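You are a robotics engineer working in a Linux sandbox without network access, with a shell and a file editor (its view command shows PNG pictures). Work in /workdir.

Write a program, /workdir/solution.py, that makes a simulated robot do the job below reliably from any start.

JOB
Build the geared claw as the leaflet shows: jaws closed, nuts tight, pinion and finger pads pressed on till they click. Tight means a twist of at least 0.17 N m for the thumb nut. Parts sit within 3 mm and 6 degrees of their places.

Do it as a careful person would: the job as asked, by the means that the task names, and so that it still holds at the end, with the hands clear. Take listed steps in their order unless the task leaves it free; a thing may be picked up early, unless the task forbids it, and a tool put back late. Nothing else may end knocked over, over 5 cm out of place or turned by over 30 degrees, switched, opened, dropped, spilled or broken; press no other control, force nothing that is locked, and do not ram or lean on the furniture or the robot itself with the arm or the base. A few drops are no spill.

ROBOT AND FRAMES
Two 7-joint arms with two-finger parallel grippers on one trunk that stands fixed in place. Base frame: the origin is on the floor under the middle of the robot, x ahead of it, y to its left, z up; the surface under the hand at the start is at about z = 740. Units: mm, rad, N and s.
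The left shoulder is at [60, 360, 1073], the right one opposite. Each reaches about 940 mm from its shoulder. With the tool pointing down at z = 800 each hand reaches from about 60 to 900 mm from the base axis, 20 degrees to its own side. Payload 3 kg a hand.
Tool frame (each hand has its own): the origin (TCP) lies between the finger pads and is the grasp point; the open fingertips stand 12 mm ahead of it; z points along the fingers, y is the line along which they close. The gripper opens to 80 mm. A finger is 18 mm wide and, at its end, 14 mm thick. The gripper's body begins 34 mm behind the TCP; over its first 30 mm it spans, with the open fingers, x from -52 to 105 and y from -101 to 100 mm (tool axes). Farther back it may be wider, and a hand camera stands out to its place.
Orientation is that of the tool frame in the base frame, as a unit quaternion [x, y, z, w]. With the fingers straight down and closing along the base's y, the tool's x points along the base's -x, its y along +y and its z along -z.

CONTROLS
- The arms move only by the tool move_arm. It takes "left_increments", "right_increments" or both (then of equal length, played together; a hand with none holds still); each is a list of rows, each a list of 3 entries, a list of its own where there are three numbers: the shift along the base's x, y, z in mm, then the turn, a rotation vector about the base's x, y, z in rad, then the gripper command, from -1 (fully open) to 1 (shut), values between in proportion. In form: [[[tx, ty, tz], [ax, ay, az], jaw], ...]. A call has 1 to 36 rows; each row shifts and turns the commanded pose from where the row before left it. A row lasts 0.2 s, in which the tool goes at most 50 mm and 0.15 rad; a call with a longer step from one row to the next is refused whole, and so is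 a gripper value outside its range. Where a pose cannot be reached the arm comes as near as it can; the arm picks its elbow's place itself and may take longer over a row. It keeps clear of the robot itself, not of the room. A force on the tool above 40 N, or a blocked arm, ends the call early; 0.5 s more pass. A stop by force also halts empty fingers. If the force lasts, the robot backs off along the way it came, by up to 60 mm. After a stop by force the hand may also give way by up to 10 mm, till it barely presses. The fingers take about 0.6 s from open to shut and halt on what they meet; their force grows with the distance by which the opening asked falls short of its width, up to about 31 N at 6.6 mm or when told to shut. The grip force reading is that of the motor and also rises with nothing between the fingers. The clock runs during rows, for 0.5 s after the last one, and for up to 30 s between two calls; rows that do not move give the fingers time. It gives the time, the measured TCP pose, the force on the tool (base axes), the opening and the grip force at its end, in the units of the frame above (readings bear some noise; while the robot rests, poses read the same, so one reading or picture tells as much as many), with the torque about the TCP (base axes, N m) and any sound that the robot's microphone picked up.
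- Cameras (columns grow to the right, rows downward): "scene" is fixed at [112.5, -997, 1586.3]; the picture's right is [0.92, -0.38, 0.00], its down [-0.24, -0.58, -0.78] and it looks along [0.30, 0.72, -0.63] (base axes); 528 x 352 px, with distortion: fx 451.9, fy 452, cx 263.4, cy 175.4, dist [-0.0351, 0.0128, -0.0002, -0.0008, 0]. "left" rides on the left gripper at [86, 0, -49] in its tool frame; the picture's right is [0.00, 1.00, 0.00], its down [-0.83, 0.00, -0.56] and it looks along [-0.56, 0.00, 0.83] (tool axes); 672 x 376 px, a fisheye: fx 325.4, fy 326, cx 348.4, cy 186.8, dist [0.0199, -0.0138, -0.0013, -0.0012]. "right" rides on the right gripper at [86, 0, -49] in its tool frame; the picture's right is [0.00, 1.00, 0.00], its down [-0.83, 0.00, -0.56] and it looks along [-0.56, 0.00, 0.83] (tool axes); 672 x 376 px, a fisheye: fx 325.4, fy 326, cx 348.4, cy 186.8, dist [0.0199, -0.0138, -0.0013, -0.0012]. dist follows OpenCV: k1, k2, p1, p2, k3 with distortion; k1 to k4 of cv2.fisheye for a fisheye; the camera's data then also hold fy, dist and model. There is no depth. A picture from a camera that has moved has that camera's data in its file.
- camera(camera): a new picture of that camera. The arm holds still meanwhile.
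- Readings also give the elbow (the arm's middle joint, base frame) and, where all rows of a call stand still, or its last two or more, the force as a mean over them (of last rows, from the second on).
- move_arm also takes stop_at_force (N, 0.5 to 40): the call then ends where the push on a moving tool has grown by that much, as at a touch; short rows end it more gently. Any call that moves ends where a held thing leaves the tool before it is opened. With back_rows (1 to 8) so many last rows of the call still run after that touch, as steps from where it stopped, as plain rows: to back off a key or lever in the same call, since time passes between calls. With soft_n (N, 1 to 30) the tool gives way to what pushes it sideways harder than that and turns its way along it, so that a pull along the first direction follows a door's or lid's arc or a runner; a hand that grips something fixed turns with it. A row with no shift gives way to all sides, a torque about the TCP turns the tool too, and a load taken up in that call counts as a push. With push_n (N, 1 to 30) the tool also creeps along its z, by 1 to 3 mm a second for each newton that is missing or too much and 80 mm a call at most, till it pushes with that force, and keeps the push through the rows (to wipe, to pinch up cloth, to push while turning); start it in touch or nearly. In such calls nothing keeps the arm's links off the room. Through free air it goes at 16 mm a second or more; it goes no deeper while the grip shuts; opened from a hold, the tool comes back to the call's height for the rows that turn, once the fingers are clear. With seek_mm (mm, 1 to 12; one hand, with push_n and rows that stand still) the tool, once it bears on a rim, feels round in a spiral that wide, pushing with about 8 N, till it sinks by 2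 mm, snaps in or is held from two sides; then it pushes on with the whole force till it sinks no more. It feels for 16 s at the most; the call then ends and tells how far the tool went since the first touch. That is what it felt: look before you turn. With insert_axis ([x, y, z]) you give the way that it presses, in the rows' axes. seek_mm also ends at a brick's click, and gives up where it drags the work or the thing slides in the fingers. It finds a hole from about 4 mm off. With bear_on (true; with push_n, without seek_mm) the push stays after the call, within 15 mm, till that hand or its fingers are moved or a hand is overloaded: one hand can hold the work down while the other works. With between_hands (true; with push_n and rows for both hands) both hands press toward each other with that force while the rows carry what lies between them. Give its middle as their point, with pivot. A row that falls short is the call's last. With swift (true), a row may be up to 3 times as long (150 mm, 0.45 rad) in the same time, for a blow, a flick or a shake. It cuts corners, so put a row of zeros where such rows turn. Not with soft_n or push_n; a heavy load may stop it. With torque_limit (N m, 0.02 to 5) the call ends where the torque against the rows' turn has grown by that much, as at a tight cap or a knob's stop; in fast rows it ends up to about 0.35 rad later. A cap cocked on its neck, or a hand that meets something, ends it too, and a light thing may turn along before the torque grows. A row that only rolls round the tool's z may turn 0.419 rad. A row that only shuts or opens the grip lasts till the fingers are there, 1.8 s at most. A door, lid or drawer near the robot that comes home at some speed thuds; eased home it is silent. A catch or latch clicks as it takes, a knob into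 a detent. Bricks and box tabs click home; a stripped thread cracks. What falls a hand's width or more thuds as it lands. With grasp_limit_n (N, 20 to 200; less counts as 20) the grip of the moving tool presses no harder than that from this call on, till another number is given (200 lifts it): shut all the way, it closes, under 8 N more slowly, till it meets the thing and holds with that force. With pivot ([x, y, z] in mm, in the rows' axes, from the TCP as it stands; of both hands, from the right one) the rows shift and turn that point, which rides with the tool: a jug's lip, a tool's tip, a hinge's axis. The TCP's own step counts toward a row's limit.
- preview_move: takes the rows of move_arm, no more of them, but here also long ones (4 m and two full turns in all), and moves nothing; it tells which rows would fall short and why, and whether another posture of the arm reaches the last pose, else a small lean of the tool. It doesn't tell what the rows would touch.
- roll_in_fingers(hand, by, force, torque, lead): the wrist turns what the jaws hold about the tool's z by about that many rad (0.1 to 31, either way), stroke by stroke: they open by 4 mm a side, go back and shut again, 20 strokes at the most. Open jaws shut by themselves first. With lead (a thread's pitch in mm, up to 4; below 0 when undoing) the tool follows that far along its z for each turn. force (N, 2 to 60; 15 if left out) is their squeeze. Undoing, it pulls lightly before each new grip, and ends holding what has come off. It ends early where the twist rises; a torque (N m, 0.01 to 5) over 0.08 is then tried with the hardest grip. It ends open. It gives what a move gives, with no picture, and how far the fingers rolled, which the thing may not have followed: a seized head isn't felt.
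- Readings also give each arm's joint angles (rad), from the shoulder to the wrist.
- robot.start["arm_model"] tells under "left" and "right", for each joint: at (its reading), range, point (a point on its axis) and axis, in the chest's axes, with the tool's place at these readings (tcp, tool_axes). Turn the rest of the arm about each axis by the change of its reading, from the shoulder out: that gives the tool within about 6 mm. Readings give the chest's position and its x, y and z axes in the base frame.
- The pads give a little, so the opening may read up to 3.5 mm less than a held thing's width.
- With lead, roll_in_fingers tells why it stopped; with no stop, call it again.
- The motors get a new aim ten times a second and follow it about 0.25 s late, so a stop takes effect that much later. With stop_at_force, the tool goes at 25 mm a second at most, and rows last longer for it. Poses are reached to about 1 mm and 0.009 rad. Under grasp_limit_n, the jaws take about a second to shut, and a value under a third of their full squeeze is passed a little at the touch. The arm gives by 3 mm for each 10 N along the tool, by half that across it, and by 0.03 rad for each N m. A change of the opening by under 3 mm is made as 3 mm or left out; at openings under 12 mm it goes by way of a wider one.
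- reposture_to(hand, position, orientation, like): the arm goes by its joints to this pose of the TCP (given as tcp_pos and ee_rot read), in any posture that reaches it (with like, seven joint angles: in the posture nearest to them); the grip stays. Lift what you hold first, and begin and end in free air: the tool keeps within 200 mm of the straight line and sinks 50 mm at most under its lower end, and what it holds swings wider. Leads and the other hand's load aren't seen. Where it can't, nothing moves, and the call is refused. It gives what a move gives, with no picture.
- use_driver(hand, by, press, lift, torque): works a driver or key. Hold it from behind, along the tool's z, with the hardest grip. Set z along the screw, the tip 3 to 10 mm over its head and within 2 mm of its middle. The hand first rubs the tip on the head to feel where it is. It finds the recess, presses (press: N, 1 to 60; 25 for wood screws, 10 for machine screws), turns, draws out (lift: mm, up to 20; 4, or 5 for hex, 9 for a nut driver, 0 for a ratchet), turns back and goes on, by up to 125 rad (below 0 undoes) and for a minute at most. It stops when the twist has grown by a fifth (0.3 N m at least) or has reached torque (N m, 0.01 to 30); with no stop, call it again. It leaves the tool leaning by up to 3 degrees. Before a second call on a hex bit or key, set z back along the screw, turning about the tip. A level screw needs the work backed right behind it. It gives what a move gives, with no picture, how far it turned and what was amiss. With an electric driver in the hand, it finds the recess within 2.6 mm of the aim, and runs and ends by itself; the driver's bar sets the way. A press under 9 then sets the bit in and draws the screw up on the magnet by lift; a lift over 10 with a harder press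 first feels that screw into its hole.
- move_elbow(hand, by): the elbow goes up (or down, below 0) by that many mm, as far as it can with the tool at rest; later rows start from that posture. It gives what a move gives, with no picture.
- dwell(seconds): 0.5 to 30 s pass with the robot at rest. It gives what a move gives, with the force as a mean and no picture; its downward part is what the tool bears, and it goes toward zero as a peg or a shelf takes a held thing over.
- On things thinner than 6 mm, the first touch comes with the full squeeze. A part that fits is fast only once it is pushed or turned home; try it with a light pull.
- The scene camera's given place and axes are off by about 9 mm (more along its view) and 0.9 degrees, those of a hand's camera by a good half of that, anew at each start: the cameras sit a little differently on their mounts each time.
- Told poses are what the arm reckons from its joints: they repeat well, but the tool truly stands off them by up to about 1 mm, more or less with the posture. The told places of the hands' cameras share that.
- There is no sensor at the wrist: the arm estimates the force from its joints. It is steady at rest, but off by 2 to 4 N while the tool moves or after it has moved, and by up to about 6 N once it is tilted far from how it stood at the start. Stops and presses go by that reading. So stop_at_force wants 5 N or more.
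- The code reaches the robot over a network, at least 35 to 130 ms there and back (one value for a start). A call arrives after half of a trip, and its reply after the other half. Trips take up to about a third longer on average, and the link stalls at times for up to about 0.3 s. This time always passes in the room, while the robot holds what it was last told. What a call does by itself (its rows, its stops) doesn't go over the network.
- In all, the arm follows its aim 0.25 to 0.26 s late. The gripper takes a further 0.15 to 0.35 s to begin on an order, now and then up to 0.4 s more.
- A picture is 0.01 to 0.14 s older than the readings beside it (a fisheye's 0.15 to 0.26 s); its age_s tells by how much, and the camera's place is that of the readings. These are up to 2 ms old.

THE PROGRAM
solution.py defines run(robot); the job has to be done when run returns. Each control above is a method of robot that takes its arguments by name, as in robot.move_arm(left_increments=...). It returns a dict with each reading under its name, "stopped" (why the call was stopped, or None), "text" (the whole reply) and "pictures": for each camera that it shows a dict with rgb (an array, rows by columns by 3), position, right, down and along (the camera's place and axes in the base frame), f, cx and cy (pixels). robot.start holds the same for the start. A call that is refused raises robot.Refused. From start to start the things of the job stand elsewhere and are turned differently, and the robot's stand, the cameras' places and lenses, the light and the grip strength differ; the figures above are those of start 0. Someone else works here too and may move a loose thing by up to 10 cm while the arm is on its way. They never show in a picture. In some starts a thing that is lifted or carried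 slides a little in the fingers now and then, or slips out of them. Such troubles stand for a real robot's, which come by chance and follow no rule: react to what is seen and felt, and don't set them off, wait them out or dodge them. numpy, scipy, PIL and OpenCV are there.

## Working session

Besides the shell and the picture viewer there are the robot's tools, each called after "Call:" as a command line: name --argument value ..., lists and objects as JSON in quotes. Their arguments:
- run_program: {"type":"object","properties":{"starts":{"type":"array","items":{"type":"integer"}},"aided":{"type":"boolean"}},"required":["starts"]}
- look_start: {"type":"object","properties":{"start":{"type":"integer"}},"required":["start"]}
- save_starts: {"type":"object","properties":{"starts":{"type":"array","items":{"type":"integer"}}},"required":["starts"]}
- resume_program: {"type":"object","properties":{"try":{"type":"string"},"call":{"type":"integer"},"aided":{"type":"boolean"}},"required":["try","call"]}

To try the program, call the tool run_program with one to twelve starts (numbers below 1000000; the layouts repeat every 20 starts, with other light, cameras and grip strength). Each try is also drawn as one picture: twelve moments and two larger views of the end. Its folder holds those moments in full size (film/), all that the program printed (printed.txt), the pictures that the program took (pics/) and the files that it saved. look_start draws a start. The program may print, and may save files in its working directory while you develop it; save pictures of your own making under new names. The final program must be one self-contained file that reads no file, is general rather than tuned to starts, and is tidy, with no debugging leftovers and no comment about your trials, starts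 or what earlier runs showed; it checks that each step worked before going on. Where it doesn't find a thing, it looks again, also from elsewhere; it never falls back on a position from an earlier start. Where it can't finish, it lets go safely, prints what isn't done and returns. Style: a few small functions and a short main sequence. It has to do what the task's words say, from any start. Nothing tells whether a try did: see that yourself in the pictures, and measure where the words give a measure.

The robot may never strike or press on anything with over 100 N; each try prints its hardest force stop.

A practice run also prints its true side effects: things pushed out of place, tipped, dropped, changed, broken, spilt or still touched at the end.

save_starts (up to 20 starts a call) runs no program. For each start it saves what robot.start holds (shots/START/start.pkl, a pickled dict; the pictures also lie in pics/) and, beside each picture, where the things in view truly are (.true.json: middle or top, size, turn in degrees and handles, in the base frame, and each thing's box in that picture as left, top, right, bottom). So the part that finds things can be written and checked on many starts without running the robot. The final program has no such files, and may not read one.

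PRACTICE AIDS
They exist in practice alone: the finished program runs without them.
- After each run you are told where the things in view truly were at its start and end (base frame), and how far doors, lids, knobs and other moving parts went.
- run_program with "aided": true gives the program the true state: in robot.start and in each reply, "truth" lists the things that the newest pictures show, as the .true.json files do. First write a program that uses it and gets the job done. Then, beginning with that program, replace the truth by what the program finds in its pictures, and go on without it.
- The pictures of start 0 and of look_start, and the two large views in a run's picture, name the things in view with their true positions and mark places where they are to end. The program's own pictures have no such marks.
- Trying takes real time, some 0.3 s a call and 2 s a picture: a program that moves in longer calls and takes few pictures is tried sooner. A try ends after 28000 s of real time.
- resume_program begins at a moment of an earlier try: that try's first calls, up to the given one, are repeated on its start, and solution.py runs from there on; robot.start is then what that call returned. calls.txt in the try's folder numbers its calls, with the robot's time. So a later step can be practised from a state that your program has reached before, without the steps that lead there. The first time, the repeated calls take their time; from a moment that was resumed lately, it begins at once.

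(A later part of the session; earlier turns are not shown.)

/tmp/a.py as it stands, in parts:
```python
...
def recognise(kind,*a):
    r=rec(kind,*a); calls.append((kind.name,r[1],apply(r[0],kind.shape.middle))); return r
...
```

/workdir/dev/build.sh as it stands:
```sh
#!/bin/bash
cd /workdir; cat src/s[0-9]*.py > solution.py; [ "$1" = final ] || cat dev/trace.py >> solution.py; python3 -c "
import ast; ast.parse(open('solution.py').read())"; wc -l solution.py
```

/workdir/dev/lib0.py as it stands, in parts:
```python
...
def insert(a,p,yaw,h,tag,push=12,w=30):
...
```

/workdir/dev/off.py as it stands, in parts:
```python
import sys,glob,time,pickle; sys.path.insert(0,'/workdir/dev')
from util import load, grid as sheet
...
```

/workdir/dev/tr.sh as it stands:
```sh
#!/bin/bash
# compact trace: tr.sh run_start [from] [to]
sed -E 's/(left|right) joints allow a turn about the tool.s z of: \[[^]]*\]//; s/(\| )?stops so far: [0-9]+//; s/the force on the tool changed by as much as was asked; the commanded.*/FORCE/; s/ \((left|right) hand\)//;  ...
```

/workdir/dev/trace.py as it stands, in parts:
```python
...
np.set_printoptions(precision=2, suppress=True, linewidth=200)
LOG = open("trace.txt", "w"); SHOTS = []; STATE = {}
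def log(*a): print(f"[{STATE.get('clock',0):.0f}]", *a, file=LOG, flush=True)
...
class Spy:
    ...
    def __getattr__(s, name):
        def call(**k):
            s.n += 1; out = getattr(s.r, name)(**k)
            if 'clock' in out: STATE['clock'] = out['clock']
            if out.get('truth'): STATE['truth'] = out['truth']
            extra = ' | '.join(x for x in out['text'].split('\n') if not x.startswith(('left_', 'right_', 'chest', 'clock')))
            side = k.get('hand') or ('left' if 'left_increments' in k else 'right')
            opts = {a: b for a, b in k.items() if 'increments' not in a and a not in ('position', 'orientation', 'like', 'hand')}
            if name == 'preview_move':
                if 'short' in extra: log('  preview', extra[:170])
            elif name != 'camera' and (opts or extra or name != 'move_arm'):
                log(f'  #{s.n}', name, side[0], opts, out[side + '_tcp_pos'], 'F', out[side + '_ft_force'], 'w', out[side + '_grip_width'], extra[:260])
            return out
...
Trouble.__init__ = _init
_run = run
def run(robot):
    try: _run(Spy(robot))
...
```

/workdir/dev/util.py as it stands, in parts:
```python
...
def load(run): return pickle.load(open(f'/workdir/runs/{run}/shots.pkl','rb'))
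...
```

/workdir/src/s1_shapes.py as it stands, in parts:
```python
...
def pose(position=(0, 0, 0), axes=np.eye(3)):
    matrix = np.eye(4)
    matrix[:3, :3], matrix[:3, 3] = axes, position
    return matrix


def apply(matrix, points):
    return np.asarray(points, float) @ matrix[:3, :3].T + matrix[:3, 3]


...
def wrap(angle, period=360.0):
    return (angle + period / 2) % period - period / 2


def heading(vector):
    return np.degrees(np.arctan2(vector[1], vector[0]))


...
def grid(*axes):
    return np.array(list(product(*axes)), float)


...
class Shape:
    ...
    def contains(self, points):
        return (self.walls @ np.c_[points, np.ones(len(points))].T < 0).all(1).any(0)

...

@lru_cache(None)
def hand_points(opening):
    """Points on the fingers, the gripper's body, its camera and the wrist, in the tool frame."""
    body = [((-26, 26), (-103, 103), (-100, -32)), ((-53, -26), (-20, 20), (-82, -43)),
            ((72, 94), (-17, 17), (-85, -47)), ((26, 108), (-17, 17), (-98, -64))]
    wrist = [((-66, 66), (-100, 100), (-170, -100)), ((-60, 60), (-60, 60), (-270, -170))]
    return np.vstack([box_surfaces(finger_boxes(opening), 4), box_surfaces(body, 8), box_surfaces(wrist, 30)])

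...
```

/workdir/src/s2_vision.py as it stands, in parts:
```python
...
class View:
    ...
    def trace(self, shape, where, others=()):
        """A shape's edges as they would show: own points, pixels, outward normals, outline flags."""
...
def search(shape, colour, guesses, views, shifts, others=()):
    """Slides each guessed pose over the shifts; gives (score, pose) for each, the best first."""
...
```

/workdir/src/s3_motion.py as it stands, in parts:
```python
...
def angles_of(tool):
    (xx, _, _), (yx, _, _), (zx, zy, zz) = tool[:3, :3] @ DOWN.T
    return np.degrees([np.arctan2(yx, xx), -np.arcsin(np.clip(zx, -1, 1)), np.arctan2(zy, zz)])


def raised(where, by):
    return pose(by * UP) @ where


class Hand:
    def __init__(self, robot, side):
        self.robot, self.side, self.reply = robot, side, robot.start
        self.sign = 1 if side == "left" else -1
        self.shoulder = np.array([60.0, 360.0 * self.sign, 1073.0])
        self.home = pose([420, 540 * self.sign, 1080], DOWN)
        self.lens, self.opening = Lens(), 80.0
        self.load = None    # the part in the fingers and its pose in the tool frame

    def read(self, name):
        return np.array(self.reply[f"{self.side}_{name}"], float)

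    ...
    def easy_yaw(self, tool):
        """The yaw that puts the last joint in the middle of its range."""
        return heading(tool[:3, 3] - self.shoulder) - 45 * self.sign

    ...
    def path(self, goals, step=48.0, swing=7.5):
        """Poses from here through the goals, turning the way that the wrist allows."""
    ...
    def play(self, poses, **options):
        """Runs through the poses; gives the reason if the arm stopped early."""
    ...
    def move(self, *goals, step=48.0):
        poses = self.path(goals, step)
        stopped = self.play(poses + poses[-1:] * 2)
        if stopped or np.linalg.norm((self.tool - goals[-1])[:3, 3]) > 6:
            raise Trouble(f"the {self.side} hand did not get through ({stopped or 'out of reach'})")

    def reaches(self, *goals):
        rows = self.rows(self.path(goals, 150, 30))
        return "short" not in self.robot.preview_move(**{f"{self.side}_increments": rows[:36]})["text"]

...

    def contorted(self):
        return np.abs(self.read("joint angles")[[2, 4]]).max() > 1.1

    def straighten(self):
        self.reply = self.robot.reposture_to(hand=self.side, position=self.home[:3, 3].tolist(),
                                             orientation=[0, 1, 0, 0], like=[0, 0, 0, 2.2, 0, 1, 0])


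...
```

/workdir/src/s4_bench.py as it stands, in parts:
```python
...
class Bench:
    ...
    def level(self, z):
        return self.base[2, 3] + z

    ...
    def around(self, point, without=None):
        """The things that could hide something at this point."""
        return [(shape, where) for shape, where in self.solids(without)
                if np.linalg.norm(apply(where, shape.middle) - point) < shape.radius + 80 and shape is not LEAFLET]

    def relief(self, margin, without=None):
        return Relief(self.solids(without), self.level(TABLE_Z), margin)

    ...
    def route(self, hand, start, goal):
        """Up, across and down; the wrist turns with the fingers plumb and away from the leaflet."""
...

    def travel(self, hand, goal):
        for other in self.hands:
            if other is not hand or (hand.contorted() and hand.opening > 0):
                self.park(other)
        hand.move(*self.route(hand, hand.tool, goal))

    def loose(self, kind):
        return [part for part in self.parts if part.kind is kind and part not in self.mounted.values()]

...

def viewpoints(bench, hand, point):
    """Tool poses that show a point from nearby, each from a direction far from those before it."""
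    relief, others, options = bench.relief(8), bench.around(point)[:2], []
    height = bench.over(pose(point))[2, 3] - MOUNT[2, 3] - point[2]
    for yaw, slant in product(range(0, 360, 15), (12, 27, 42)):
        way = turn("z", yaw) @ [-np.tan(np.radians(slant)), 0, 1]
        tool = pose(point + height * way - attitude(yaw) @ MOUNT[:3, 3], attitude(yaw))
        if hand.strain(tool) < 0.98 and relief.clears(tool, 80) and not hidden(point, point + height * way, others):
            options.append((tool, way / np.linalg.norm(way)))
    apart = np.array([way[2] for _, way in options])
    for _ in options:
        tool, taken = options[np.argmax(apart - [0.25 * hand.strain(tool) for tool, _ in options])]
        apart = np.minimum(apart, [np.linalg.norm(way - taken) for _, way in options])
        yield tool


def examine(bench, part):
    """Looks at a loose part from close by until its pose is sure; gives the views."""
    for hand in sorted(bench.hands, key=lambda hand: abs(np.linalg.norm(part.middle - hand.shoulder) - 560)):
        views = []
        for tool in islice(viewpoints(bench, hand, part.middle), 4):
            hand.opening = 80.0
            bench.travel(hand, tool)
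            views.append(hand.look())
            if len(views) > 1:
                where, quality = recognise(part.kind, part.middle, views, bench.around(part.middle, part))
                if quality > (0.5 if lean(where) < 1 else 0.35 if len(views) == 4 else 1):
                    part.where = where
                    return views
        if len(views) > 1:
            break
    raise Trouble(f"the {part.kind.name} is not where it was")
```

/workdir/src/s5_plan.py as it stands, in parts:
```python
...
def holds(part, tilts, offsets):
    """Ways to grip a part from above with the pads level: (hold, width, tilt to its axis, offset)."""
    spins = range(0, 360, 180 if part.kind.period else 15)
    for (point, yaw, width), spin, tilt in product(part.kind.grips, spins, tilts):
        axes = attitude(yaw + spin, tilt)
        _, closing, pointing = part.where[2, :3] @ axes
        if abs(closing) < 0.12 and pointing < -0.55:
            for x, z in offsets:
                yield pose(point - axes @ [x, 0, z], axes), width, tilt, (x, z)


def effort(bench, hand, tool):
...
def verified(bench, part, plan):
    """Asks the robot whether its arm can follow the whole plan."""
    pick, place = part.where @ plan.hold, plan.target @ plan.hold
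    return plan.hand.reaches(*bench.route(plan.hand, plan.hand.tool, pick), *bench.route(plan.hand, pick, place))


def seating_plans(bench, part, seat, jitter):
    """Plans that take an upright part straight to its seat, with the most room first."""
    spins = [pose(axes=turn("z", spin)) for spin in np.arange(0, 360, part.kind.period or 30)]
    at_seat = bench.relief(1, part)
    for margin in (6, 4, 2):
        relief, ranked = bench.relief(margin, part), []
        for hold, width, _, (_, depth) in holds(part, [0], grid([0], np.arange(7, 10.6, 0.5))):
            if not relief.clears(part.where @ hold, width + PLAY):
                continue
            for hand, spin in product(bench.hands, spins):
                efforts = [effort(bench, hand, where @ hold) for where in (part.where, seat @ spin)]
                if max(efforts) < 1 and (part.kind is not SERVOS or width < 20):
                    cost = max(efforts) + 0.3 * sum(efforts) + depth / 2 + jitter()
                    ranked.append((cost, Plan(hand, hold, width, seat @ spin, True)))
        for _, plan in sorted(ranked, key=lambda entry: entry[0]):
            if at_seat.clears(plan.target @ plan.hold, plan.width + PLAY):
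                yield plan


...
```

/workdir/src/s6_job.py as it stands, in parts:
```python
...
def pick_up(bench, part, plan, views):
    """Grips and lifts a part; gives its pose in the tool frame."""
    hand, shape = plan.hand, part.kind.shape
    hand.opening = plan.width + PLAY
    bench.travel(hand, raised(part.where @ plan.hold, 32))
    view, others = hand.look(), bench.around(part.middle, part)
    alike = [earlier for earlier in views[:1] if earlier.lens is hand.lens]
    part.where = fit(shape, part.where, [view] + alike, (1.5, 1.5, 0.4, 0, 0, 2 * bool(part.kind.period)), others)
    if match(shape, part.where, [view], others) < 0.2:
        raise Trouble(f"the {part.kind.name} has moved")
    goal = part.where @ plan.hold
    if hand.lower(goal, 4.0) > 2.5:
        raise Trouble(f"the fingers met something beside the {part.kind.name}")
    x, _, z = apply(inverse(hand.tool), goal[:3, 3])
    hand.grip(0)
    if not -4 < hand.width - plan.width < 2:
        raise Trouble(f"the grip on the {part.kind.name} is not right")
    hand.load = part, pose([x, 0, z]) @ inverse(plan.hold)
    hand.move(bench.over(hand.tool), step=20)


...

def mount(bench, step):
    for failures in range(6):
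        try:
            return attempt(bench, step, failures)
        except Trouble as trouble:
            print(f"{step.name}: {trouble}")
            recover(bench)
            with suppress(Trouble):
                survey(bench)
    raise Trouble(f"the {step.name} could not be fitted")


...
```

Call:
resume_program --try "011_start0" --call 102

```text
start 0: the program ran to its end; ended at 261 s after 5 calls; force stops 0; side effects: none; picture: runs/012_start0/film.png
truly, at the start (base frame, mm): micro servo middle [508.0, 9.0, 770.0], turned 103.0 degrees; bridge plate middle [355.0, -340.0, 765.0], turned -90.0 degrees; red jaw middle [496.0, 70.0, 771.0], turned -90.0 degrees; nylon spacer middle [305.0, 36.0, 759.0], turned -141.0 degrees; green jaw middle [496.0, -310.0, 771.0], turned -90.0 degrees; nylon spacer middle [354.0, 170.0, 759.0], turned -56.0 degrees; white pinion middle [540.0, -230.0, 764.0], turned -90.0 degrees; thumb nut middle [264.0, -208.0, 746.0], turned 109.0 degrees; finger pad middle [429.0, 17.0, 761.0], turned -142.0 degrees; thumb nut middle [311.0, -100.0, 760.0], turned 11.0 degrees; finger pad middle [390.0, -5.0, 761.0], turned 90.0 degrees; orange t-shirt middle [912.0, 301.0, 1085.0], its own corners (two of the hem, then the upper outer ends) [[885.0, 343.0, 1051.0], [922.0, 304.0, 1051.0], [888.0, 192.0, 1051.0], [878.0, 270.0, 1051.0]], the middle of its top edge [897.0, 279.0, 1120.0], 16% lying open; claw base middle [470.0, -120.0, 786.0], turned -90.0 degrees; claw project board middle [440.0, -120.0, 751.0], turned -90.0 degrees; geared claw leaflet middle [775.0, -108.0, 873.0], turned -73.0 degrees
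truly, at the end (base frame, mm): micro servo middle [532.0, -102.0, 778.0], turned -90.0 degrees; bridge plate middle [355.0, -340.0, 765.0], turned -90.0 degrees; red jaw middle [496.0, 70.0, 771.0], turned -90.0 degrees; nylon spacer middle [305.0, 36.0, 759.0], turned -141.0 degrees; green jaw middle [496.0, -310.0, 771.0], turned -90.0 degrees; nylon spacer middle [354.0, 170.0, 759.0], turned -56.0 degrees; white pinion middle [540.0, -230.0, 764.0], turned -90.0 degrees; thumb nut middle [264.0, -208.0, 746.0], turned 109.0 degrees; finger pad middle [429.0, 17.0, 761.0], turned -142.0 degrees; thumb nut middle [311.0, -100.0, 760.0], turned 11.0 degrees; finger pad middle [390.0, -5.0, 761.0], turned 90.0 degrees; claw base middle [470.0, -120.0, 786.0], turned -90.0 degrees
[458.0, 69.6, 978.2] [-1.136, 0.18, 1.775, 2.368, -0.241, 0.826, 0.805] [150.0, 362.0, 1387.0] taken
[454.0, 116.1, 987.9] [-1.382, 0.365, 1.95, 2.443, -0.442, 0.887, 0.878] [151.0, 428.0, 1378.8] stops so far: 1
[450.3, 163.5, 998.7] [-1.552, 0.51, 2.039, 2.503, -0.557, 0.962, 0.883] [135.9, 479.9, 1366.9] stops so far: 1
[446.2, 209.9, 1008.5] [-1.703, 0.62, 2.103, 2.553, -0.621, 1.031, 0.843] [110.9, 518.1, 1353.9] stops so far: 1
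[443.0, 249.7, 1017.1] [-1.806, 0.716, 2.133, 2.58, -0.672, 1.101, 0.801] [87.0, 545.8, 1339.9] stopped in row 2 (left hand): the arm was blocked (forearm on something outside); the commanded pose is now the measured one
```

```bash
cd /workdir; ls runs/012_start0/pics shots | head -40; python3 -c "
import cv2,glob,numpy as np
f=sorted(glob.glob('runs/012_start0/pics/*scene.png'))[-1]
ims=[cv2.imread(f)]+[cv2.imread(f'shots/{s}/pics/000_scene.png') for s in (1,2,3,4,5,6,7,8)]
cv2.imwrite('v/a.png',np.vstack([np.hstack(ims[i:i+3]) for i in (0,3,6)]))"
```

```text
runs/012_start0/pics:
127_left.json
127_left.png
133_scene.json
133_scene.png

shots:
0
1
10
11
12
13
14
15
16
17
18
19
2
3
4
5
6
7
8
9
```

View /workdir/v/a.png

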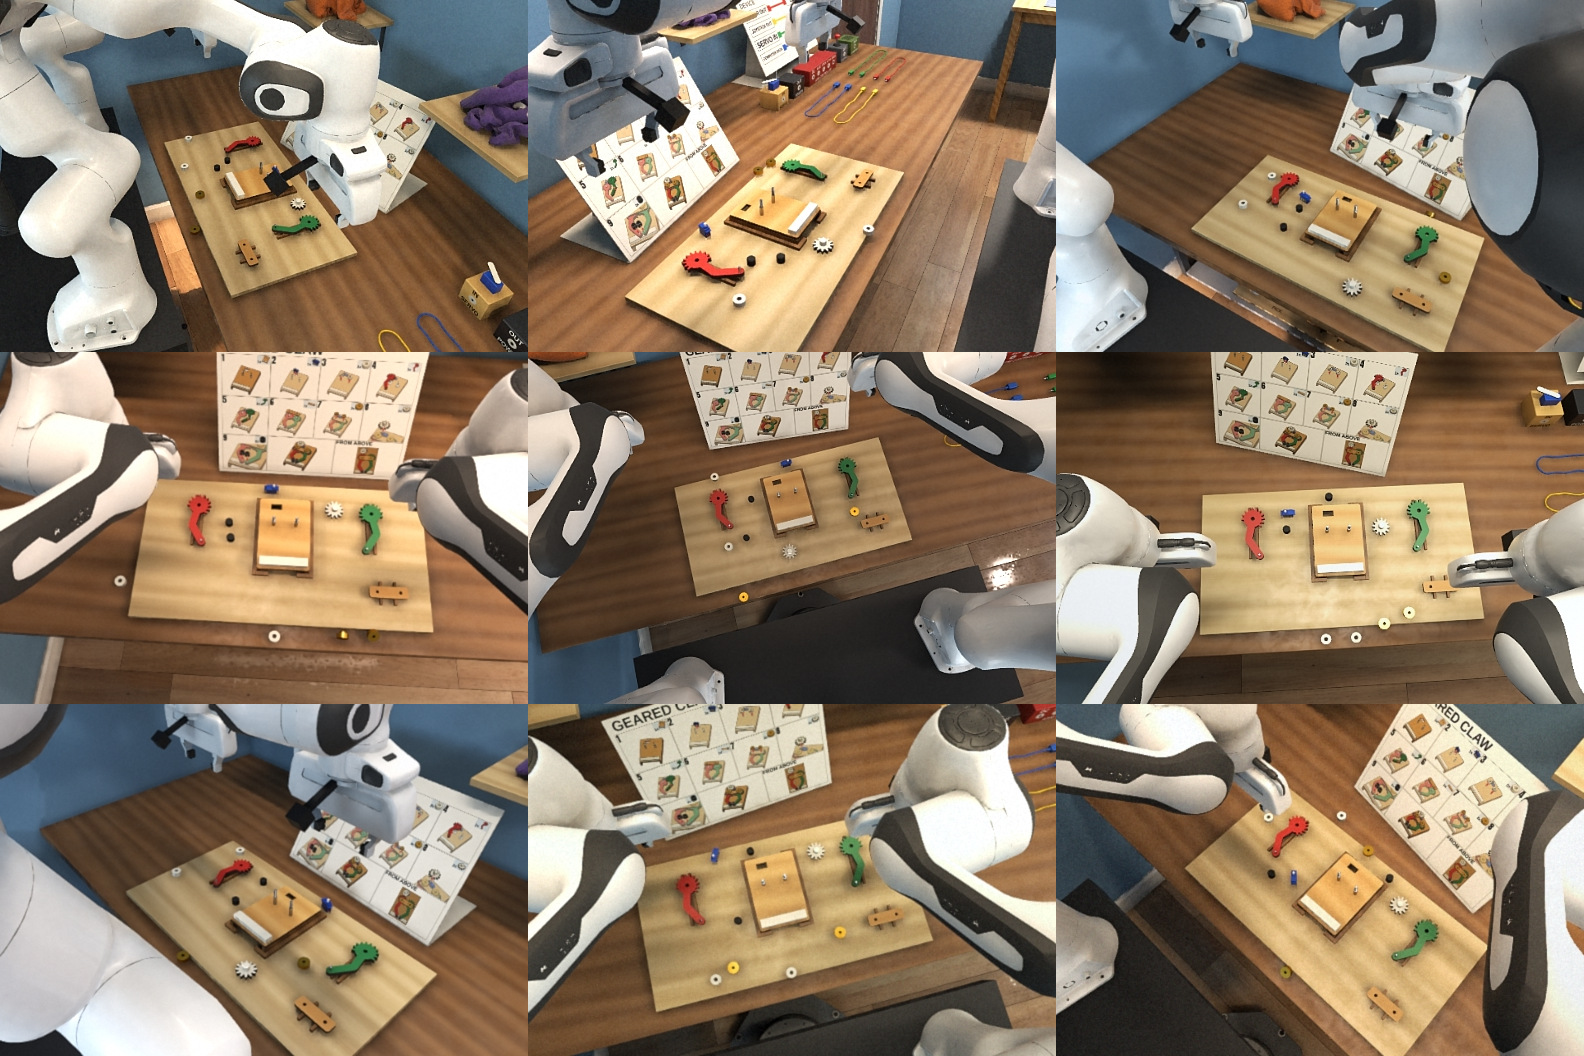

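```bash
cd /workdir; cat > /tmp/c.py <<'E'
import json,numpy as np
def hit(f,u,v,z=740):
    c=json.load(open(f)); c=c.get('camera',c)
    d=np.array(c['along'])+np.array(c['right'])*(u-c['cx'])/c['f']+np.array(c['down'])*(v-c['cy'])/c['f']; p=np.array(c['position'])
    return (p+d*(z-p[2])/d[2]).round()
f='runs/012_start0/pics/133_scene.json'
print(hit(f,127,85),hit(f,245,64),hit(f,160,206,0), hit(f,418,101,1051), hit(f,524,180,1051))
f='shots/2/pics/000_scene.json'; print(hit(f,22,172),hit(f,200,60))
f='shots/6/pics/000_scene.json'; print(hit(f,40,127),hit(f,180,58))
f='shots/3/pics/000_scene.json'; print(hit(f,57,290,0),hit(f,52,345,0))
E
python3 /tmp/c.py
cat > solution.py <<'E'
import numpy as np
def run(robot):
    def show(r): print(r['clock'],r['left_tcp_pos'], r['left_joint angles'], r['left_elbow'], r['text'].split('\n')[-1][:200]); return r
    show(robot.start)
    r=show(robot.move_elbow(hand='left',by=100))
    r=show(robot.move_elbow(hand='left',by=100))
    r=show(robot.reposture_to(hand='left',position=r['left_tcp_pos'],orientation=r['left_ee_rot'],like=[-0.6,0,0,2.2,0,1,0]))
    for k in (1,1,-1,-1,-1,-1,-1,-1,1,1,1,1):
        r=show(robot.move_arm(left_increments=[[[0,0,0],[0,0,0.13*k],-1]]*6))
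E
```

```text
[229. 702. 740.] [727. 703. 740.] [272. 788.   0.] [ 809. -265. 1051.] [ 808. -582. 1051.]
[271. 754. 740.] [1055.  735.  740.]
[227. 553. 740.] [759. 659. 740.]
[520. 771.   0.] [334. 744.   0.]
```

Call:
resume_program --try "011_start0" --call 102

```text
start 0: the program ran to its end; ended at 283 s after 15 calls; force stops 0; side effects: none; picture: runs/013_start0/film.png
truly, at the start (base frame, mm): micro servo middle [508.0, 9.0, 770.0], turned 103.0 degrees; bridge plate middle [355.0, -340.0, 765.0], turned -90.0 degrees; red jaw middle [496.0, 70.0, 771.0], turned -90.0 degrees; nylon spacer middle [305.0, 36.0, 759.0], turned -141.0 degrees; green jaw middle [496.0, -310.0, 771.0], turned -90.0 degrees; nylon spacer middle [354.0, 170.0, 759.0], turned -56.0 degrees; white pinion middle [540.0, -230.0, 764.0], turned -90.0 degrees; thumb nut middle [264.0, -208.0, 746.0], turned 109.0 degrees; finger pad middle [429.0, 17.0, 761.0], turned -142.0 degrees; thumb nut middle [311.0, -100.0, 760.0], turned 11.0 degrees; finger pad middle [390.0, -5.0, 761.0], turned 90.0 degrees; orange t-shirt middle [912.0, 301.0, 1085.0], its own corners (two of the hem, then the upper outer ends) [[885.0, 343.0, 1051.0], [922.0, 304.0, 1051.0], [888.0, 192.0, 1051.0], [878.0, 270.0, 1051.0]], the middle of its top edge [897.0, 279.0, 1120.0], 16% lying open; claw base middle [470.0, -120.0, 786.0], turned -90.0 degrees; claw project board middle [440.0, -120.0, 751.0], turned -90.0 degrees; geared claw leaflet middle [775.0, -108.0, 873.0], turned -73.0 degrees
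truly, at the end (base frame, mm): micro servo middle [532.0, -102.0, 778.0], turned -90.0 degrees; bridge plate middle [355.0, -340.0, 765.0], turned -90.0 degrees; red jaw middle [496.0, 70.0, 771.0], turned -90.0 degrees; nylon spacer middle [305.0, 36.0, 759.0], turned -141.0 degrees; green jaw middle [496.0, -310.0, 771.0], turned -90.0 degrees; nylon spacer middle [354.0, 170.0, 759.0], turned -56.0 degrees; white pinion middle [540.0, -230.0, 764.0], turned -90.0 degrees; thumb nut middle [264.0, -208.0, 746.0], turned 109.0 degrees; finger pad middle [429.0, 17.0, 761.0], turned -142.0 degrees; thumb nut middle [311.0, -100.0, 760.0], turned 11.0 degrees; finger pad middle [390.0, -5.0, 761.0], turned 90.0 degrees; claw base middle [470.0, -120.0, 786.0], turned -90.0 degrees; claw project board middle [440.0, -120.0, 751.0], turned -90.0 degrees; geared claw leaflet middle [775.0, -108.0, 873.0], turned -73.0 degrees
257.2 [457.8, 69.7, 978.0] [-1.136, 0.18, 1.775, 2.368, -0.241, 0.826, 0.805] [150.2, 362.0, 1387.0] taken
258.1 [457.7, 69.7, 978.0] [-1.136, 0.18, 1.775, 2.368, -0.241, 0.826, 0.805] [150.2, 362.0, 1387.0] stops so far: 1
258.9 [457.8, 69.7, 978.0] [-1.136, 0.18, 1.775, 2.368, -0.241, 0.826, 0.805] [150.2, 362.0, 1387.0] stops so far: 1
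261.5 [457.7, 69.4, 978.0] [-0.017, -0.044, 0.648, 2.372, 0.033, 0.81, 0.607] [112.9, 311.1, 1392.1] stops so far: 1
263.5 [457.7, 69.8, 977.9] [-0.03, -0.045, 0.658, 2.372, 0.045, 0.808, 1.375] [112.0, 310.9, 1392.1] stops so far: 1
265.5 [457.5, 70.5, 978.1] [-0.712, -0.164, 1.335, 2.372, 0.215, 0.819, 2.033] [87.9, 277.9, 1388.1] stops so far: 1
267.3 [457.3, 70.3, 977.9] [-0.565, -0.105, 1.192, 2.375, 0.134, 0.808, 1.304] [99.0, 294.0, 1390.1] stops so far: 1
269.0 [457.9, 69.8, 977.8] [-0.464, -0.08, 1.091, 2.374, 0.103, 0.806, 0.552] [103.8, 300.0, 1391.1] stops so far: 1
270.8 [458.2, 69.4, 977.8] [-0.384, -0.065, 1.011, 2.37, 0.082, 0.81, -0.218] [107.8, 303.9, 1390.9] stops so far: 1
272.5 [457.7, 69.6, 978.1] [-0.314, -0.065, 0.942, 2.374, 0.072, 0.806, -0.986] [107.1, 304.9, 1391.0] stops so far: 1
274.3 [457.9, 69.3, 977.9] [-0.251, -0.056, 0.881, 2.372, 0.059, 0.808, -1.761] [109.0, 306.9, 1391.3] stops so far: 1
276.1 [458.2, 69.6, 977.9] [-0.197, -0.052, 0.827, 2.372, 0.054, 0.806, -2.534] [110.0, 308.0, 1392.0] stops so far: 1
277.9 [458.0, 69.6, 977.9] [-0.208, -0.054, 0.836, 2.372, 0.056, 0.806, -1.749] [110.0, 308.0, 1392.0] stops so far: 1
279.6 [457.7, 69.5, 977.8] [-0.218, -0.056, 0.846, 2.374, 0.059, 0.806, -0.974] [108.9, 308.0, 1392.1] stops so far: 1
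281.4 [457.7, 70.2, 977.7] [-0.23, -0.059, 0.859, 2.377, 0.061, 0.803, -0.194] [109.0, 307.1, 1391.9] stops so far: 1
283.1 [457.9, 69.5, 977.8] [-0.246, -0.058, 0.876, 2.375, 0.058, 0.805, 0.586] [109.0, 307.1, 1391.9] stops so far: 1
```

```bash
cd /workdir; cat > dev/ed.py <<'E'
import glob
def sub(old,new,count=1):
    hits=[f for f in glob.glob('/workdir/src/s*.py')+['/workdir/dev/trace.py'] if old in open(f).read()]
    assert len(hits)==1,(len(hits),old[:80])
    s=open(hits[0]).read(); assert s.count(old)==count,(s.count(old),old[:80])
    open(hits[0],'w').write(s.replace(old,new))
def fn(name,new,indent=''):
    """replace a whole def (top-level, or method with indent)"""
    import re
    pat=re.compile(r'^'+indent+r'def '+name+r'\(.*?(?=^\n*'+(r'(?:    (?:def |@)|\S)' if indent else r'\S')+r'|\Z)',re.S|re.M)
    hits=[f for f in glob.glob('/workdir/src/s*.py') if pat.search(open(f).read())]
    assert len(hits)==1,(len(hits),name)
    s=open(hits[0]).read(); ms=list(pat.finditer(s)); assert len(ms)==1
    m=ms[0]; body=s[m.start():m.end()]; tail=body[len(body.rstrip('\n')):]
    open(hits[0],'w').write(s[:m.start()]+new.strip('\n')+tail+s[m.end():])
E
cat > /tmp/e.py <<'E'
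import sys; sys.path.insert(0,'/workdir/dev')
from ed import *
sub("pose([420, 540 * self.sign, 1080], DOWN)","pose([400, 430 * self.sign, 1080], DOWN)")
fn("contorted",'''
    def contorted(self):
        return np.abs(self.read("joint angles")[[2, 4]]).max() > 0.9
''','    ')
fn("straighten",'''
    def straighten(self, tool):
        """Goes by the joints to this pose, with the elbow on top."""
        bearing = heading(tool[:3, 3] - self.shoulder)
        twist = wrap(angles_of(tool)[0] - self.easy_yaw(tool))
        like = np.radians([-self.sign * bearing, 0, 0, 120, 0, 55, self.sign * twist - 45])
        with suppress(self.robot.Refused):
            self.reply = self.robot.reposture_to(
                hand=self.side, position=tool[:3, 3].tolist(), like=like.tolist(),
                orientation=Rotation.from_matrix(tool[:3, :3]).as_quat().tolist())
''','    ')
fn("park",'''
    def unwind(self, hand):
        """An arm that has wound itself up would swing its elbow out; it takes a plain posture first."""
        if hand.contorted():
            clear = raised(hand.tool, max(0, self.level(BOLT_TOP + 110) - hand.tool[2, 3]))
            hand.play(hand.path([clear]))
            hand.straighten(clear)

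    def park(self, hand):
        if np.linalg.norm((hand.tool - hand.home)[:3, 3]) > 20:
            if self.leaflet is None:
                hand.play(hand.path([hand.home]))
            else:
                self.unwind(hand)
                hand.play(hand.path(self.route(hand, hand.tool, hand.home)))
        if np.linalg.norm((hand.tool - hand.home)[:3, 3]) > 20:
            hand.straighten(hand.home)
''','    ')
fn("travel",'''
    def travel(self, hand, goal):
        for other in self.hands:
            if other is not hand:
                self.park(other)
        self.unwind(hand)
        hand.move(*self.route(hand, hand.tool, goal))
''','    ')
sub("def viewpoints(bench, hand, point):","def viewpoints(bench, hand, point, others=()):")
sub("relief, others, options = bench.relief(8), bench.around(point)[:2], []","relief, options = bench.relief(8), []")
sub("""        views = []
        for tool in islice(viewpoints(bench, hand, part.middle), 4):""","""        views, others = [], bench.around(part.middle, part)
        for tool in islice(viewpoints(bench, hand, part.middle, others), 4):""")
sub("recognise(part.kind, part.middle, views, bench.around(part.middle, part))","recognise(part.kind, part.middle, views, others)")
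sub("""            for x, z in offsets:
                yield pose(point - axes @ [x, 0, z], axes), width, tilt, (x, z)""","""            for x, z in offsets:
                hold = pose(point - axes @ [x, 0, z], axes)
                if not part.kind.shape.contains(apply(hold, finger_faces(width + 2))).any():
                    yield hold, width, tilt, (x, z)""")
sub('''@lru_cache(None)
def hand_points''','''@lru_cache(None)
def finger_faces(opening):
    return grid((-9, -4.5, 0, 4.5, 9), (-opening / 2, opening / 2), np.arange(-14, 12.1, 2))


@lru_cache(None)
def hand_points''')
sub("if max(efforts) < 1 and (part.kind is not SERVOS or width < 20):","if max(efforts) < 1:")
sub("""    return plan.hand.reaches(*bench.route""","""    bench.make_way(plan.hand)
    return plan.hand.reaches(*bench.route""")
fn("travel",'''
    def make_way(self, hand):
        for other in self.hands:
            if other is not hand:
                self.park(other)
        self.unwind(hand)

    def travel(self, hand, goal):
        self.make_way(hand)
        hand.move(*self.route(hand, hand.tool, goal))
''','    ')
sub("""            extra = ' | '.join(x for x in out['text'].split('\\n') if not x.startswith(('left_', 'right_', 'chest', 'clock')))""",
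"""            extra = ' | '.join(x for x in out['text'].split('\\n') if not x.startswith(('left_', 'right_', 'chest', 'clock', 'left joints', 'right joints', 'stops so far', 'hardest press')))""")
sub("""            if name == 'preview_move':""","""            if side + '_elbow' in out and name != 'camera': print(s.n, out['clock'], name, side[0], out[side + '_tcp_pos'], out[side + '_joint angles'], out[side + '_elbow'], out[side + '_grip_width'], out[side + '_ft_force'], file=JOINTS, flush=True)
            if name == 'preview_move':""")
sub("""SHOTS = []; STATE = {}""","""JOINTS = open("joints.txt", "w"); SHOTS = []; STATE = {}""")
sub("for failures in range(6):","for failures in range(TRIES):")
sub("def mount(bench, step):","TRIES = 6\n\n\ndef mount(bench, step):")
sub("_run = run\n","_run = run; TRIES = 3\n")
E
python3 /tmp/e.py; dev/build.sh; sed -n '/def make_way/,/def loose/p' solution.py; dev/tr.sh 011_start7 130 215
```

```text
1395 solution.py
    def make_way(self, hand):
        for other in self.hands:
            if other is not hand:
                self.park(other)
        self.unwind(hand)

    def travel(self, hand, goal):
        self.make_way(hand)
        hand.move(*self.route(hand, hand.tool, goal))

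    def loose(self, kind):
[131] examine 2 views (584.3,46.3,754.6|y64.0,l0.0) q0.64
[131] make_plan left seats=True pick(584.3,46.3,784.6|[-26. 0. 0.]) e0.34 place(531.5,-50.8,792.4|[-90. 0. 0.]) e0.30 grip[0. 0. 7.] lean>0
[142] pick_up refit [-0.13 -0.22 -0.13] w11.2 held[-0.49 0. 29.85]
[146] check_load d[-0.16 -0.07 -0.1 ] rot[-0. -0.26 -0.07] m0.46
[146] follow_claw (470.4,-69.8,778.5|y0.1,l0.0)
[147] goal (531.3,-50.2,792.2|[-90. 0. -0.]) at (530.9,-50.5,812.7|[-90. 0. -0.])
[149] #57 l {'saf': 7} [531.9,-49.9,807.8] F [-1.3,-0.1,0.0] w 11.2 | stopped in row 5: FORCE
[163] follow_claw (470.0,-69.6,778.5|y0.4,l0.0)
[163] misfit 0.44
[163] ===== left spacer 0 call 64
[163] TROUBLE the spacer is not where it was
```

```bash
cd /workdir; cat > /tmp/e.py <<'E'
import sys; sys.path.insert(0,'/workdir/dev')
from ed import *
sub("np.arange(-14, 12.1, 2))","np.arange(-13.5, 12.1, 1.5))")
sub("""    goal = part.where @ plan.hold
    if hand.lower""","""    goal = part.where @ plan.hold
    hand.move(raised(goal, 26), step=4)
    if hand.lower""")
E
python3 /tmp/e.py; dev/build.sh
```

```text
1396 solution.py
```

Call:
run_program --starts '[0,1,6,7,3]' --aided true

```text
start 0: the program ran to its end; ended at 715 s after 412 calls; force stops 0; side effects: none; picture: runs/014_start0/film.png
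truly, at the start (base frame, mm): micro servo middle [508.0, 9.0, 770.0], turned 103.0 degrees; bridge plate middle [355.0, -340.0, 765.0], turned -90.0 degrees; red jaw middle [496.0, 70.0, 771.0], turned -90.0 degrees; nylon spacer middle [305.0, 36.0, 759.0], turned -141.0 degrees; green jaw middle [496.0, -310.0, 771.0], turned -90.0 degrees; nylon spacer middle [354.0, 170.0, 759.0], turned -56.0 degrees; white pinion middle [540.0, -230.0, 764.0], turned -90.0 degrees; thumb nut middle [264.0, -208.0, 746.0], turned 109.0 degrees; finger pad middle [429.0, 17.0, 761.0], turned -142.0 degrees; thumb nut middle [311.0, -100.0, 760.0], turned 11.0 degrees; finger pad middle [390.0, -5.0, 761.0], turned 90.0 degrees; orange t-shirt middle [912.0, 301.0, 1085.0], its own corners (two of the hem, then the upper outer ends) [[885.0, 343.0, 1051.0], [922.0, 304.0, 1051.0], [888.0, 192.0, 1051.0], [878.0, 270.0, 1051.0]], the middle of its top edge [897.0, 279.0, 1120.0], 16% lying open; claw base middle [470.0, -120.0, 786.0], turned -90.0 degrees; claw project board middle [440.0, -120.0, 751.0], turned -90.0 degrees; geared claw leaflet middle [775.0, -108.0, 873.0], turned -73.0 degrees
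truly, at the end (base frame, mm): micro servo middle [531.0, -100.0, 778.0], turned -90.0 degrees; bridge plate middle [355.0, -340.0, 765.0], turned -90.0 degrees; red jaw middle [455.0, -95.0, 798.0], turned -90.0 degrees; green jaw middle [455.0, -143.0, 798.0], turned -90.0 degrees; white pinion middle [540.0, -230.0, 764.0], turned -90.0 degrees; thumb nut middle [264.0, -208.0, 746.0], turned 109.0 degrees; finger pad middle [429.0, 17.0, 761.0], turned -142.0 degrees; thumb nut middle [311.0, -100.0, 760.0], turned 11.0 degrees; finger pad middle [390.0, -5.0, 761.0], turned 90.0 degrees; claw base middle [470.0, -119.0, 786.0], turned -90.0 degrees
bridge: there is no way to grip the bridge
bridge: there is no way to grip the bridge
bridge: there is no way to grip the bridge
Not finished: the bridge could not be fitted. Not fitted: bridge, left thumb nut, right thumb nut, pinion, red finger pad, green finger pad.

start 1: the program ran to its end; ended at 691 s after 267 calls; force stops 0; side effects: none; picture: runs/014_start1/film.png
truly, at the start (base frame, mm): micro servo middle [675.0, 138.0, 770.0], turned -19.0 degrees; bridge plate middle [455.0, -190.0, 765.0], turned -90.0 degrees; red jaw middle [596.0, 220.0, 771.0], turned -90.0 degrees; nylon spacer middle [512.0, 256.0, 759.0], turned 175.0 degrees; green jaw middle [596.0, -160.0, 771.0], turned -90.0 degrees; nylon spacer middle [381.0, -23.0, 759.0], turned 0.0 degrees; white pinion middle [444.0, 62.0, 764.0], turned 36.0 degrees; thumb nut middle [690.0, -155.0, 760.0], turned -144.0 degrees; finger pad middle [545.0, 166.0, 761.0], turned 108.0 degrees; thumb nut middle [698.0, -107.0, 760.0], turned 29.0 degrees; finger pad middle [499.0, 134.0, 761.0], turned -2.0 degrees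; claw base middle [570.0, 30.0, 786.0], turned -90.0 degrees; claw project board middle [540.0, 30.0, 751.0], turned -90.0 degrees; orange t-shirt middle [1012.0, 452.0, 1085.0], its own corners (two of the hem, then the upper outer ends) [[985.0, 493.0, 1051.0], [1022.0, 454.0, 1051.0], [988.0, 342.0, 1051.0], [978.0, 420.0, 1051.0]], the middle of its top edge [997.0, 429.0, 1120.0], 16% lying open; geared claw leaflet middle [869.0, 63.0, 873.0], turned -87.0 degrees; purple t-shirt middle [1018.0, -300.0, 1085.0], its own corners (two of the hem, then the upper outer ends) [[1069.0, -311.0, 1052.0], [1063.0, -274.0, 1051.0], [991.0, -241.0, 1051.0], [1024.0, -411.0, 1057.0]], the middle of its top edge [970.0, -313.0, 1051.0], 17% lying open
truly, at the end (base frame, mm): micro servo middle [631.0, 51.0, 778.0], turned -90.0 degrees; bridge plate middle [410.0, -91.0, 757.0], turned -120.0 degrees; red jaw middle [555.0, 55.0, 798.0], turned -90.0 degrees; green jaw middle [554.0, 8.0, 798.0], turned -90.0 degrees; white pinion middle [444.0, 62.0, 764.0], turned 36.0 degrees; thumb nut middle [690.0, -155.0, 760.0], turned -144.0 degrees; finger pad middle [545.0, 166.0, 761.0], turned 108.0 degrees; thumb nut middle [698.0, -107.0, 760.0], turned 29.0 degrees; finger pad middle [499.0, 134.0, 761.0], turned -2.0 degrees
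bridge: there is no way to grip the bridge
bridge: there is no way to grip the bridge
bridge: there is no way to grip the bridge
Not finished: the bridge could not be fitted. Not fitted: bridge, left thumb nut, right thumb nut, pinion, red finger pad, green finger pad.

start 6: the program ran to its end; ended at 861 s after 406 calls; force stops 0; side effects: none; picture: runs/014_start6/film.png
truly, at the start (base frame, mm): micro servo middle [580.0, -164.0, 770.0], turned 73.0 degrees; bridge plate middle [355.0, -340.0, 765.0], turned -90.0 degrees; red jaw middle [496.0, 70.0, 771.0], turned -90.0 degrees; nylon spacer middle [576.0, 130.0, 759.0], turned -168.0 degrees; green jaw middle [496.0, -310.0, 771.0], turned -90.0 degrees; nylon spacer middle [405.0, 165.0, 759.0], turned 0.0 degrees; white pinion middle [334.0, -183.0, 764.0], turned 153.0 degrees; thumb nut middle [268.0, -66.0, 746.0], turned 159.0 degrees; finger pad middle [444.0, -15.0, 761.0], turned -5.0 degrees; thumb nut middle [425.0, -246.0, 760.0], turned -103.0 degrees; finger pad middle [536.0, -5.0, 761.0], turned -73.0 degrees; claw base middle [470.0, -120.0, 786.0], turned -90.0 degrees; claw project board middle [440.0, -120.0, 751.0], turned -90.0 degrees; geared claw leaflet middle [762.0, -167.0, 873.0], turned -92.0 degrees
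truly, at the end (base frame, mm): micro servo middle [533.0, -102.0, 778.0], turned -90.0 degrees; bridge plate middle [355.0, -340.0, 765.0], turned -90.0 degrees; red jaw middle [456.0, -98.0, 798.0], turned -89.0 degrees; green jaw middle [456.0, -145.0, 798.0], turned -89.0 degrees; white pinion middle [334.0, -183.0, 764.0], turned 153.0 degrees; thumb nut middle [268.0, -66.0, 746.0], turned 159.0 degrees; finger pad middle [444.0, -15.0, 761.0], turned -5.0 degrees; thumb nut middle [425.0, -246.0, 760.0], turned -103.0 degrees; finger pad middle [536.0, -5.0, 761.0], turned -73.0 degrees; claw base middle [471.0, -121.0, 786.0], turned -90.0 degrees
red jaw: it has slid too far in the fingers
bridge: the part was not found
bridge: there is no way to grip the bridge
bridge: there is no way to grip the bridge
Not finished: the bridge could not be fitted. Not fitted: bridge, left thumb nut, right thumb nut, pinion, red finger pad, green finger pad.

start 7: the program ran to its end; ended at 1497 s after 490 calls; force stops 2, the hardest at 40 N; side effects: none; picture: runs/014_start7/film.png
truly, at the start (base frame, mm): micro servo middle [584.0, 46.0, 770.0], turned -26.0 degrees; bridge plate middle [355.0, -290.0, 765.0], turned -90.0 degrees; red jaw middle [496.0, 120.0, 771.0], turned -90.0 degrees; nylon spacer middle [315.0, 101.0, 759.0], turned -82.0 degrees; green jaw middle [496.0, -260.0, 771.0], turned -90.0 degrees; nylon spacer middle [290.0, -59.0, 759.0], turned -28.0 degrees; white pinion middle [540.0, -180.0, 764.0], turned -90.0 degrees; thumb nut middle [347.0, -183.0, 760.0], turned 68.0 degrees; finger pad middle [576.0, -34.0, 761.0], turned -107.0 degrees; thumb nut middle [330.0, 59.0, 760.0], turned -140.0 degrees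; finger pad middle [427.0, 28.0, 761.0], turned -162.0 degrees; claw base middle [470.0, -70.0, 786.0], turned -90.0 degrees; claw project board middle [440.0, -70.0, 751.0], turned -90.0 degrees; geared claw leaflet middle [774.0, -44.0, 873.0], turned -83.0 degrees; orange t-shirt middle [912.0, 351.0, 1085.0], its own corners (two of the hem, then the upper outer ends) [[885.0, 393.0, 1051.0], [922.0, 354.0, 1051.0], [888.0, 242.0, 1051.0], [878.0, 320.0, 1051.0]], the middle of its top edge [897.0, 329.0, 1120.0], 16% lying open
truly, at the end (base frame, mm): micro servo middle [533.0, -51.0, 785.0], turned -90.0 degrees; bridge plate middle [490.0, -70.0, 806.0], turned 90.0 degrees; red jaw middle [457.0, -46.0, 801.0], turned -90.0 degrees; green jaw middle [457.0, -94.0, 801.0], turned -91.0 degrees; white pinion middle [533.0, -46.0, 805.0], turned 60.0 degrees; thumb nut middle [490.0, -94.0, 816.0], turned 70.0 degrees; finger pad middle [313.0, 11.0, 761.0], turned -87.0 degrees; thumb nut middle [490.0, -46.0, 816.0], turned -169.0 degrees; finger pad middle [405.0, -61.0, 806.0], turned -163.0 degrees
right spacer: the spacer has moved
pinion: there is no way to grip the pinion
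red finger pad: the left hand did not get through (out of reach)
red finger pad: it did not click
red finger pad: it has slid too far in the fingers
Not finished: the red finger pad could not be fitted. Not fitted: red finger pad, green finger pad.

start 3: the program ran to its end; ended at 416 s after 138 calls; force stops 0; side effects: none; picture: runs/014_start3/film.png
truly, at the start (base frame, mm): micro servo middle [781.0, 12.0, 770.0], turned 90.0 degrees; bridge plate middle [555.0, -240.0, 765.0], turned -90.0 degrees; red jaw middle [696.0, 170.0, 771.0], turned -90.0 degrees; nylon spacer middle [457.0, -9.0, 745.0], turned 39.0 degrees; green jaw middle [696.0, -210.0, 771.0], turned -90.0 degrees; nylon spacer middle [554.0, 320.0, 745.0], turned 172.0 degrees; white pinion middle [740.0, -130.0, 764.0], turned -90.0 degrees; thumb nut middle [466.0, -146.0, 752.0], turned -94.0 degrees; finger pad middle [660.0, 95.0, 761.0], turned 90.0 degrees; thumb nut middle [470.0, -207.0, 750.0], turned -96.0 degrees; finger pad middle [696.0, 101.0, 761.0], turned -167.0 degrees; claw base middle [670.0, -20.0, 786.0], turned -90.0 degrees; claw project board middle [640.0, -20.0, 751.0], turned -90.0 degrees; geared claw leaflet middle [930.0, -74.0, 873.0], turned -90.0 degrees
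truly, at the end (base frame, mm): micro servo middle [781.0, 12.0, 770.0], turned 90.0 degrees; bridge plate middle [555.0, -240.0, 765.0], turned -90.0 degrees; red jaw middle [696.0, 170.0, 771.0], turned -90.0 degrees; nylon spacer middle [457.0, -9.0, 745.0], turned 39.0 degrees; green jaw middle [696.0, -210.0, 771.0], turned -90.0 degrees; nylon spacer middle [554.0, 320.0, 745.0], turned 172.0 degrees; white pinion middle [740.0, -130.0, 764.0], turned -90.0 degrees; thumb nut middle [466.0, -146.0, 752.0], turned -94.0 degrees; finger pad middle [660.0, 95.0, 761.0], turned 90.0 degrees; thumb nut middle [470.0, -207.0, 750.0], turned -96.0 degrees; finger pad middle [696.0, 101.0, 761.0], turned -167.0 degrees
servo: there is no way to grip the servo
servo: there is no way to grip the servo
servo: there is no way to grip the servo
Not finished: the servo could not be fitted. Not fitted: servo, left spacer, right spacer, red jaw, green jaw, bridge, left thumb nut, right thumb nut, pinion, red finger pad, green finger pad.
```

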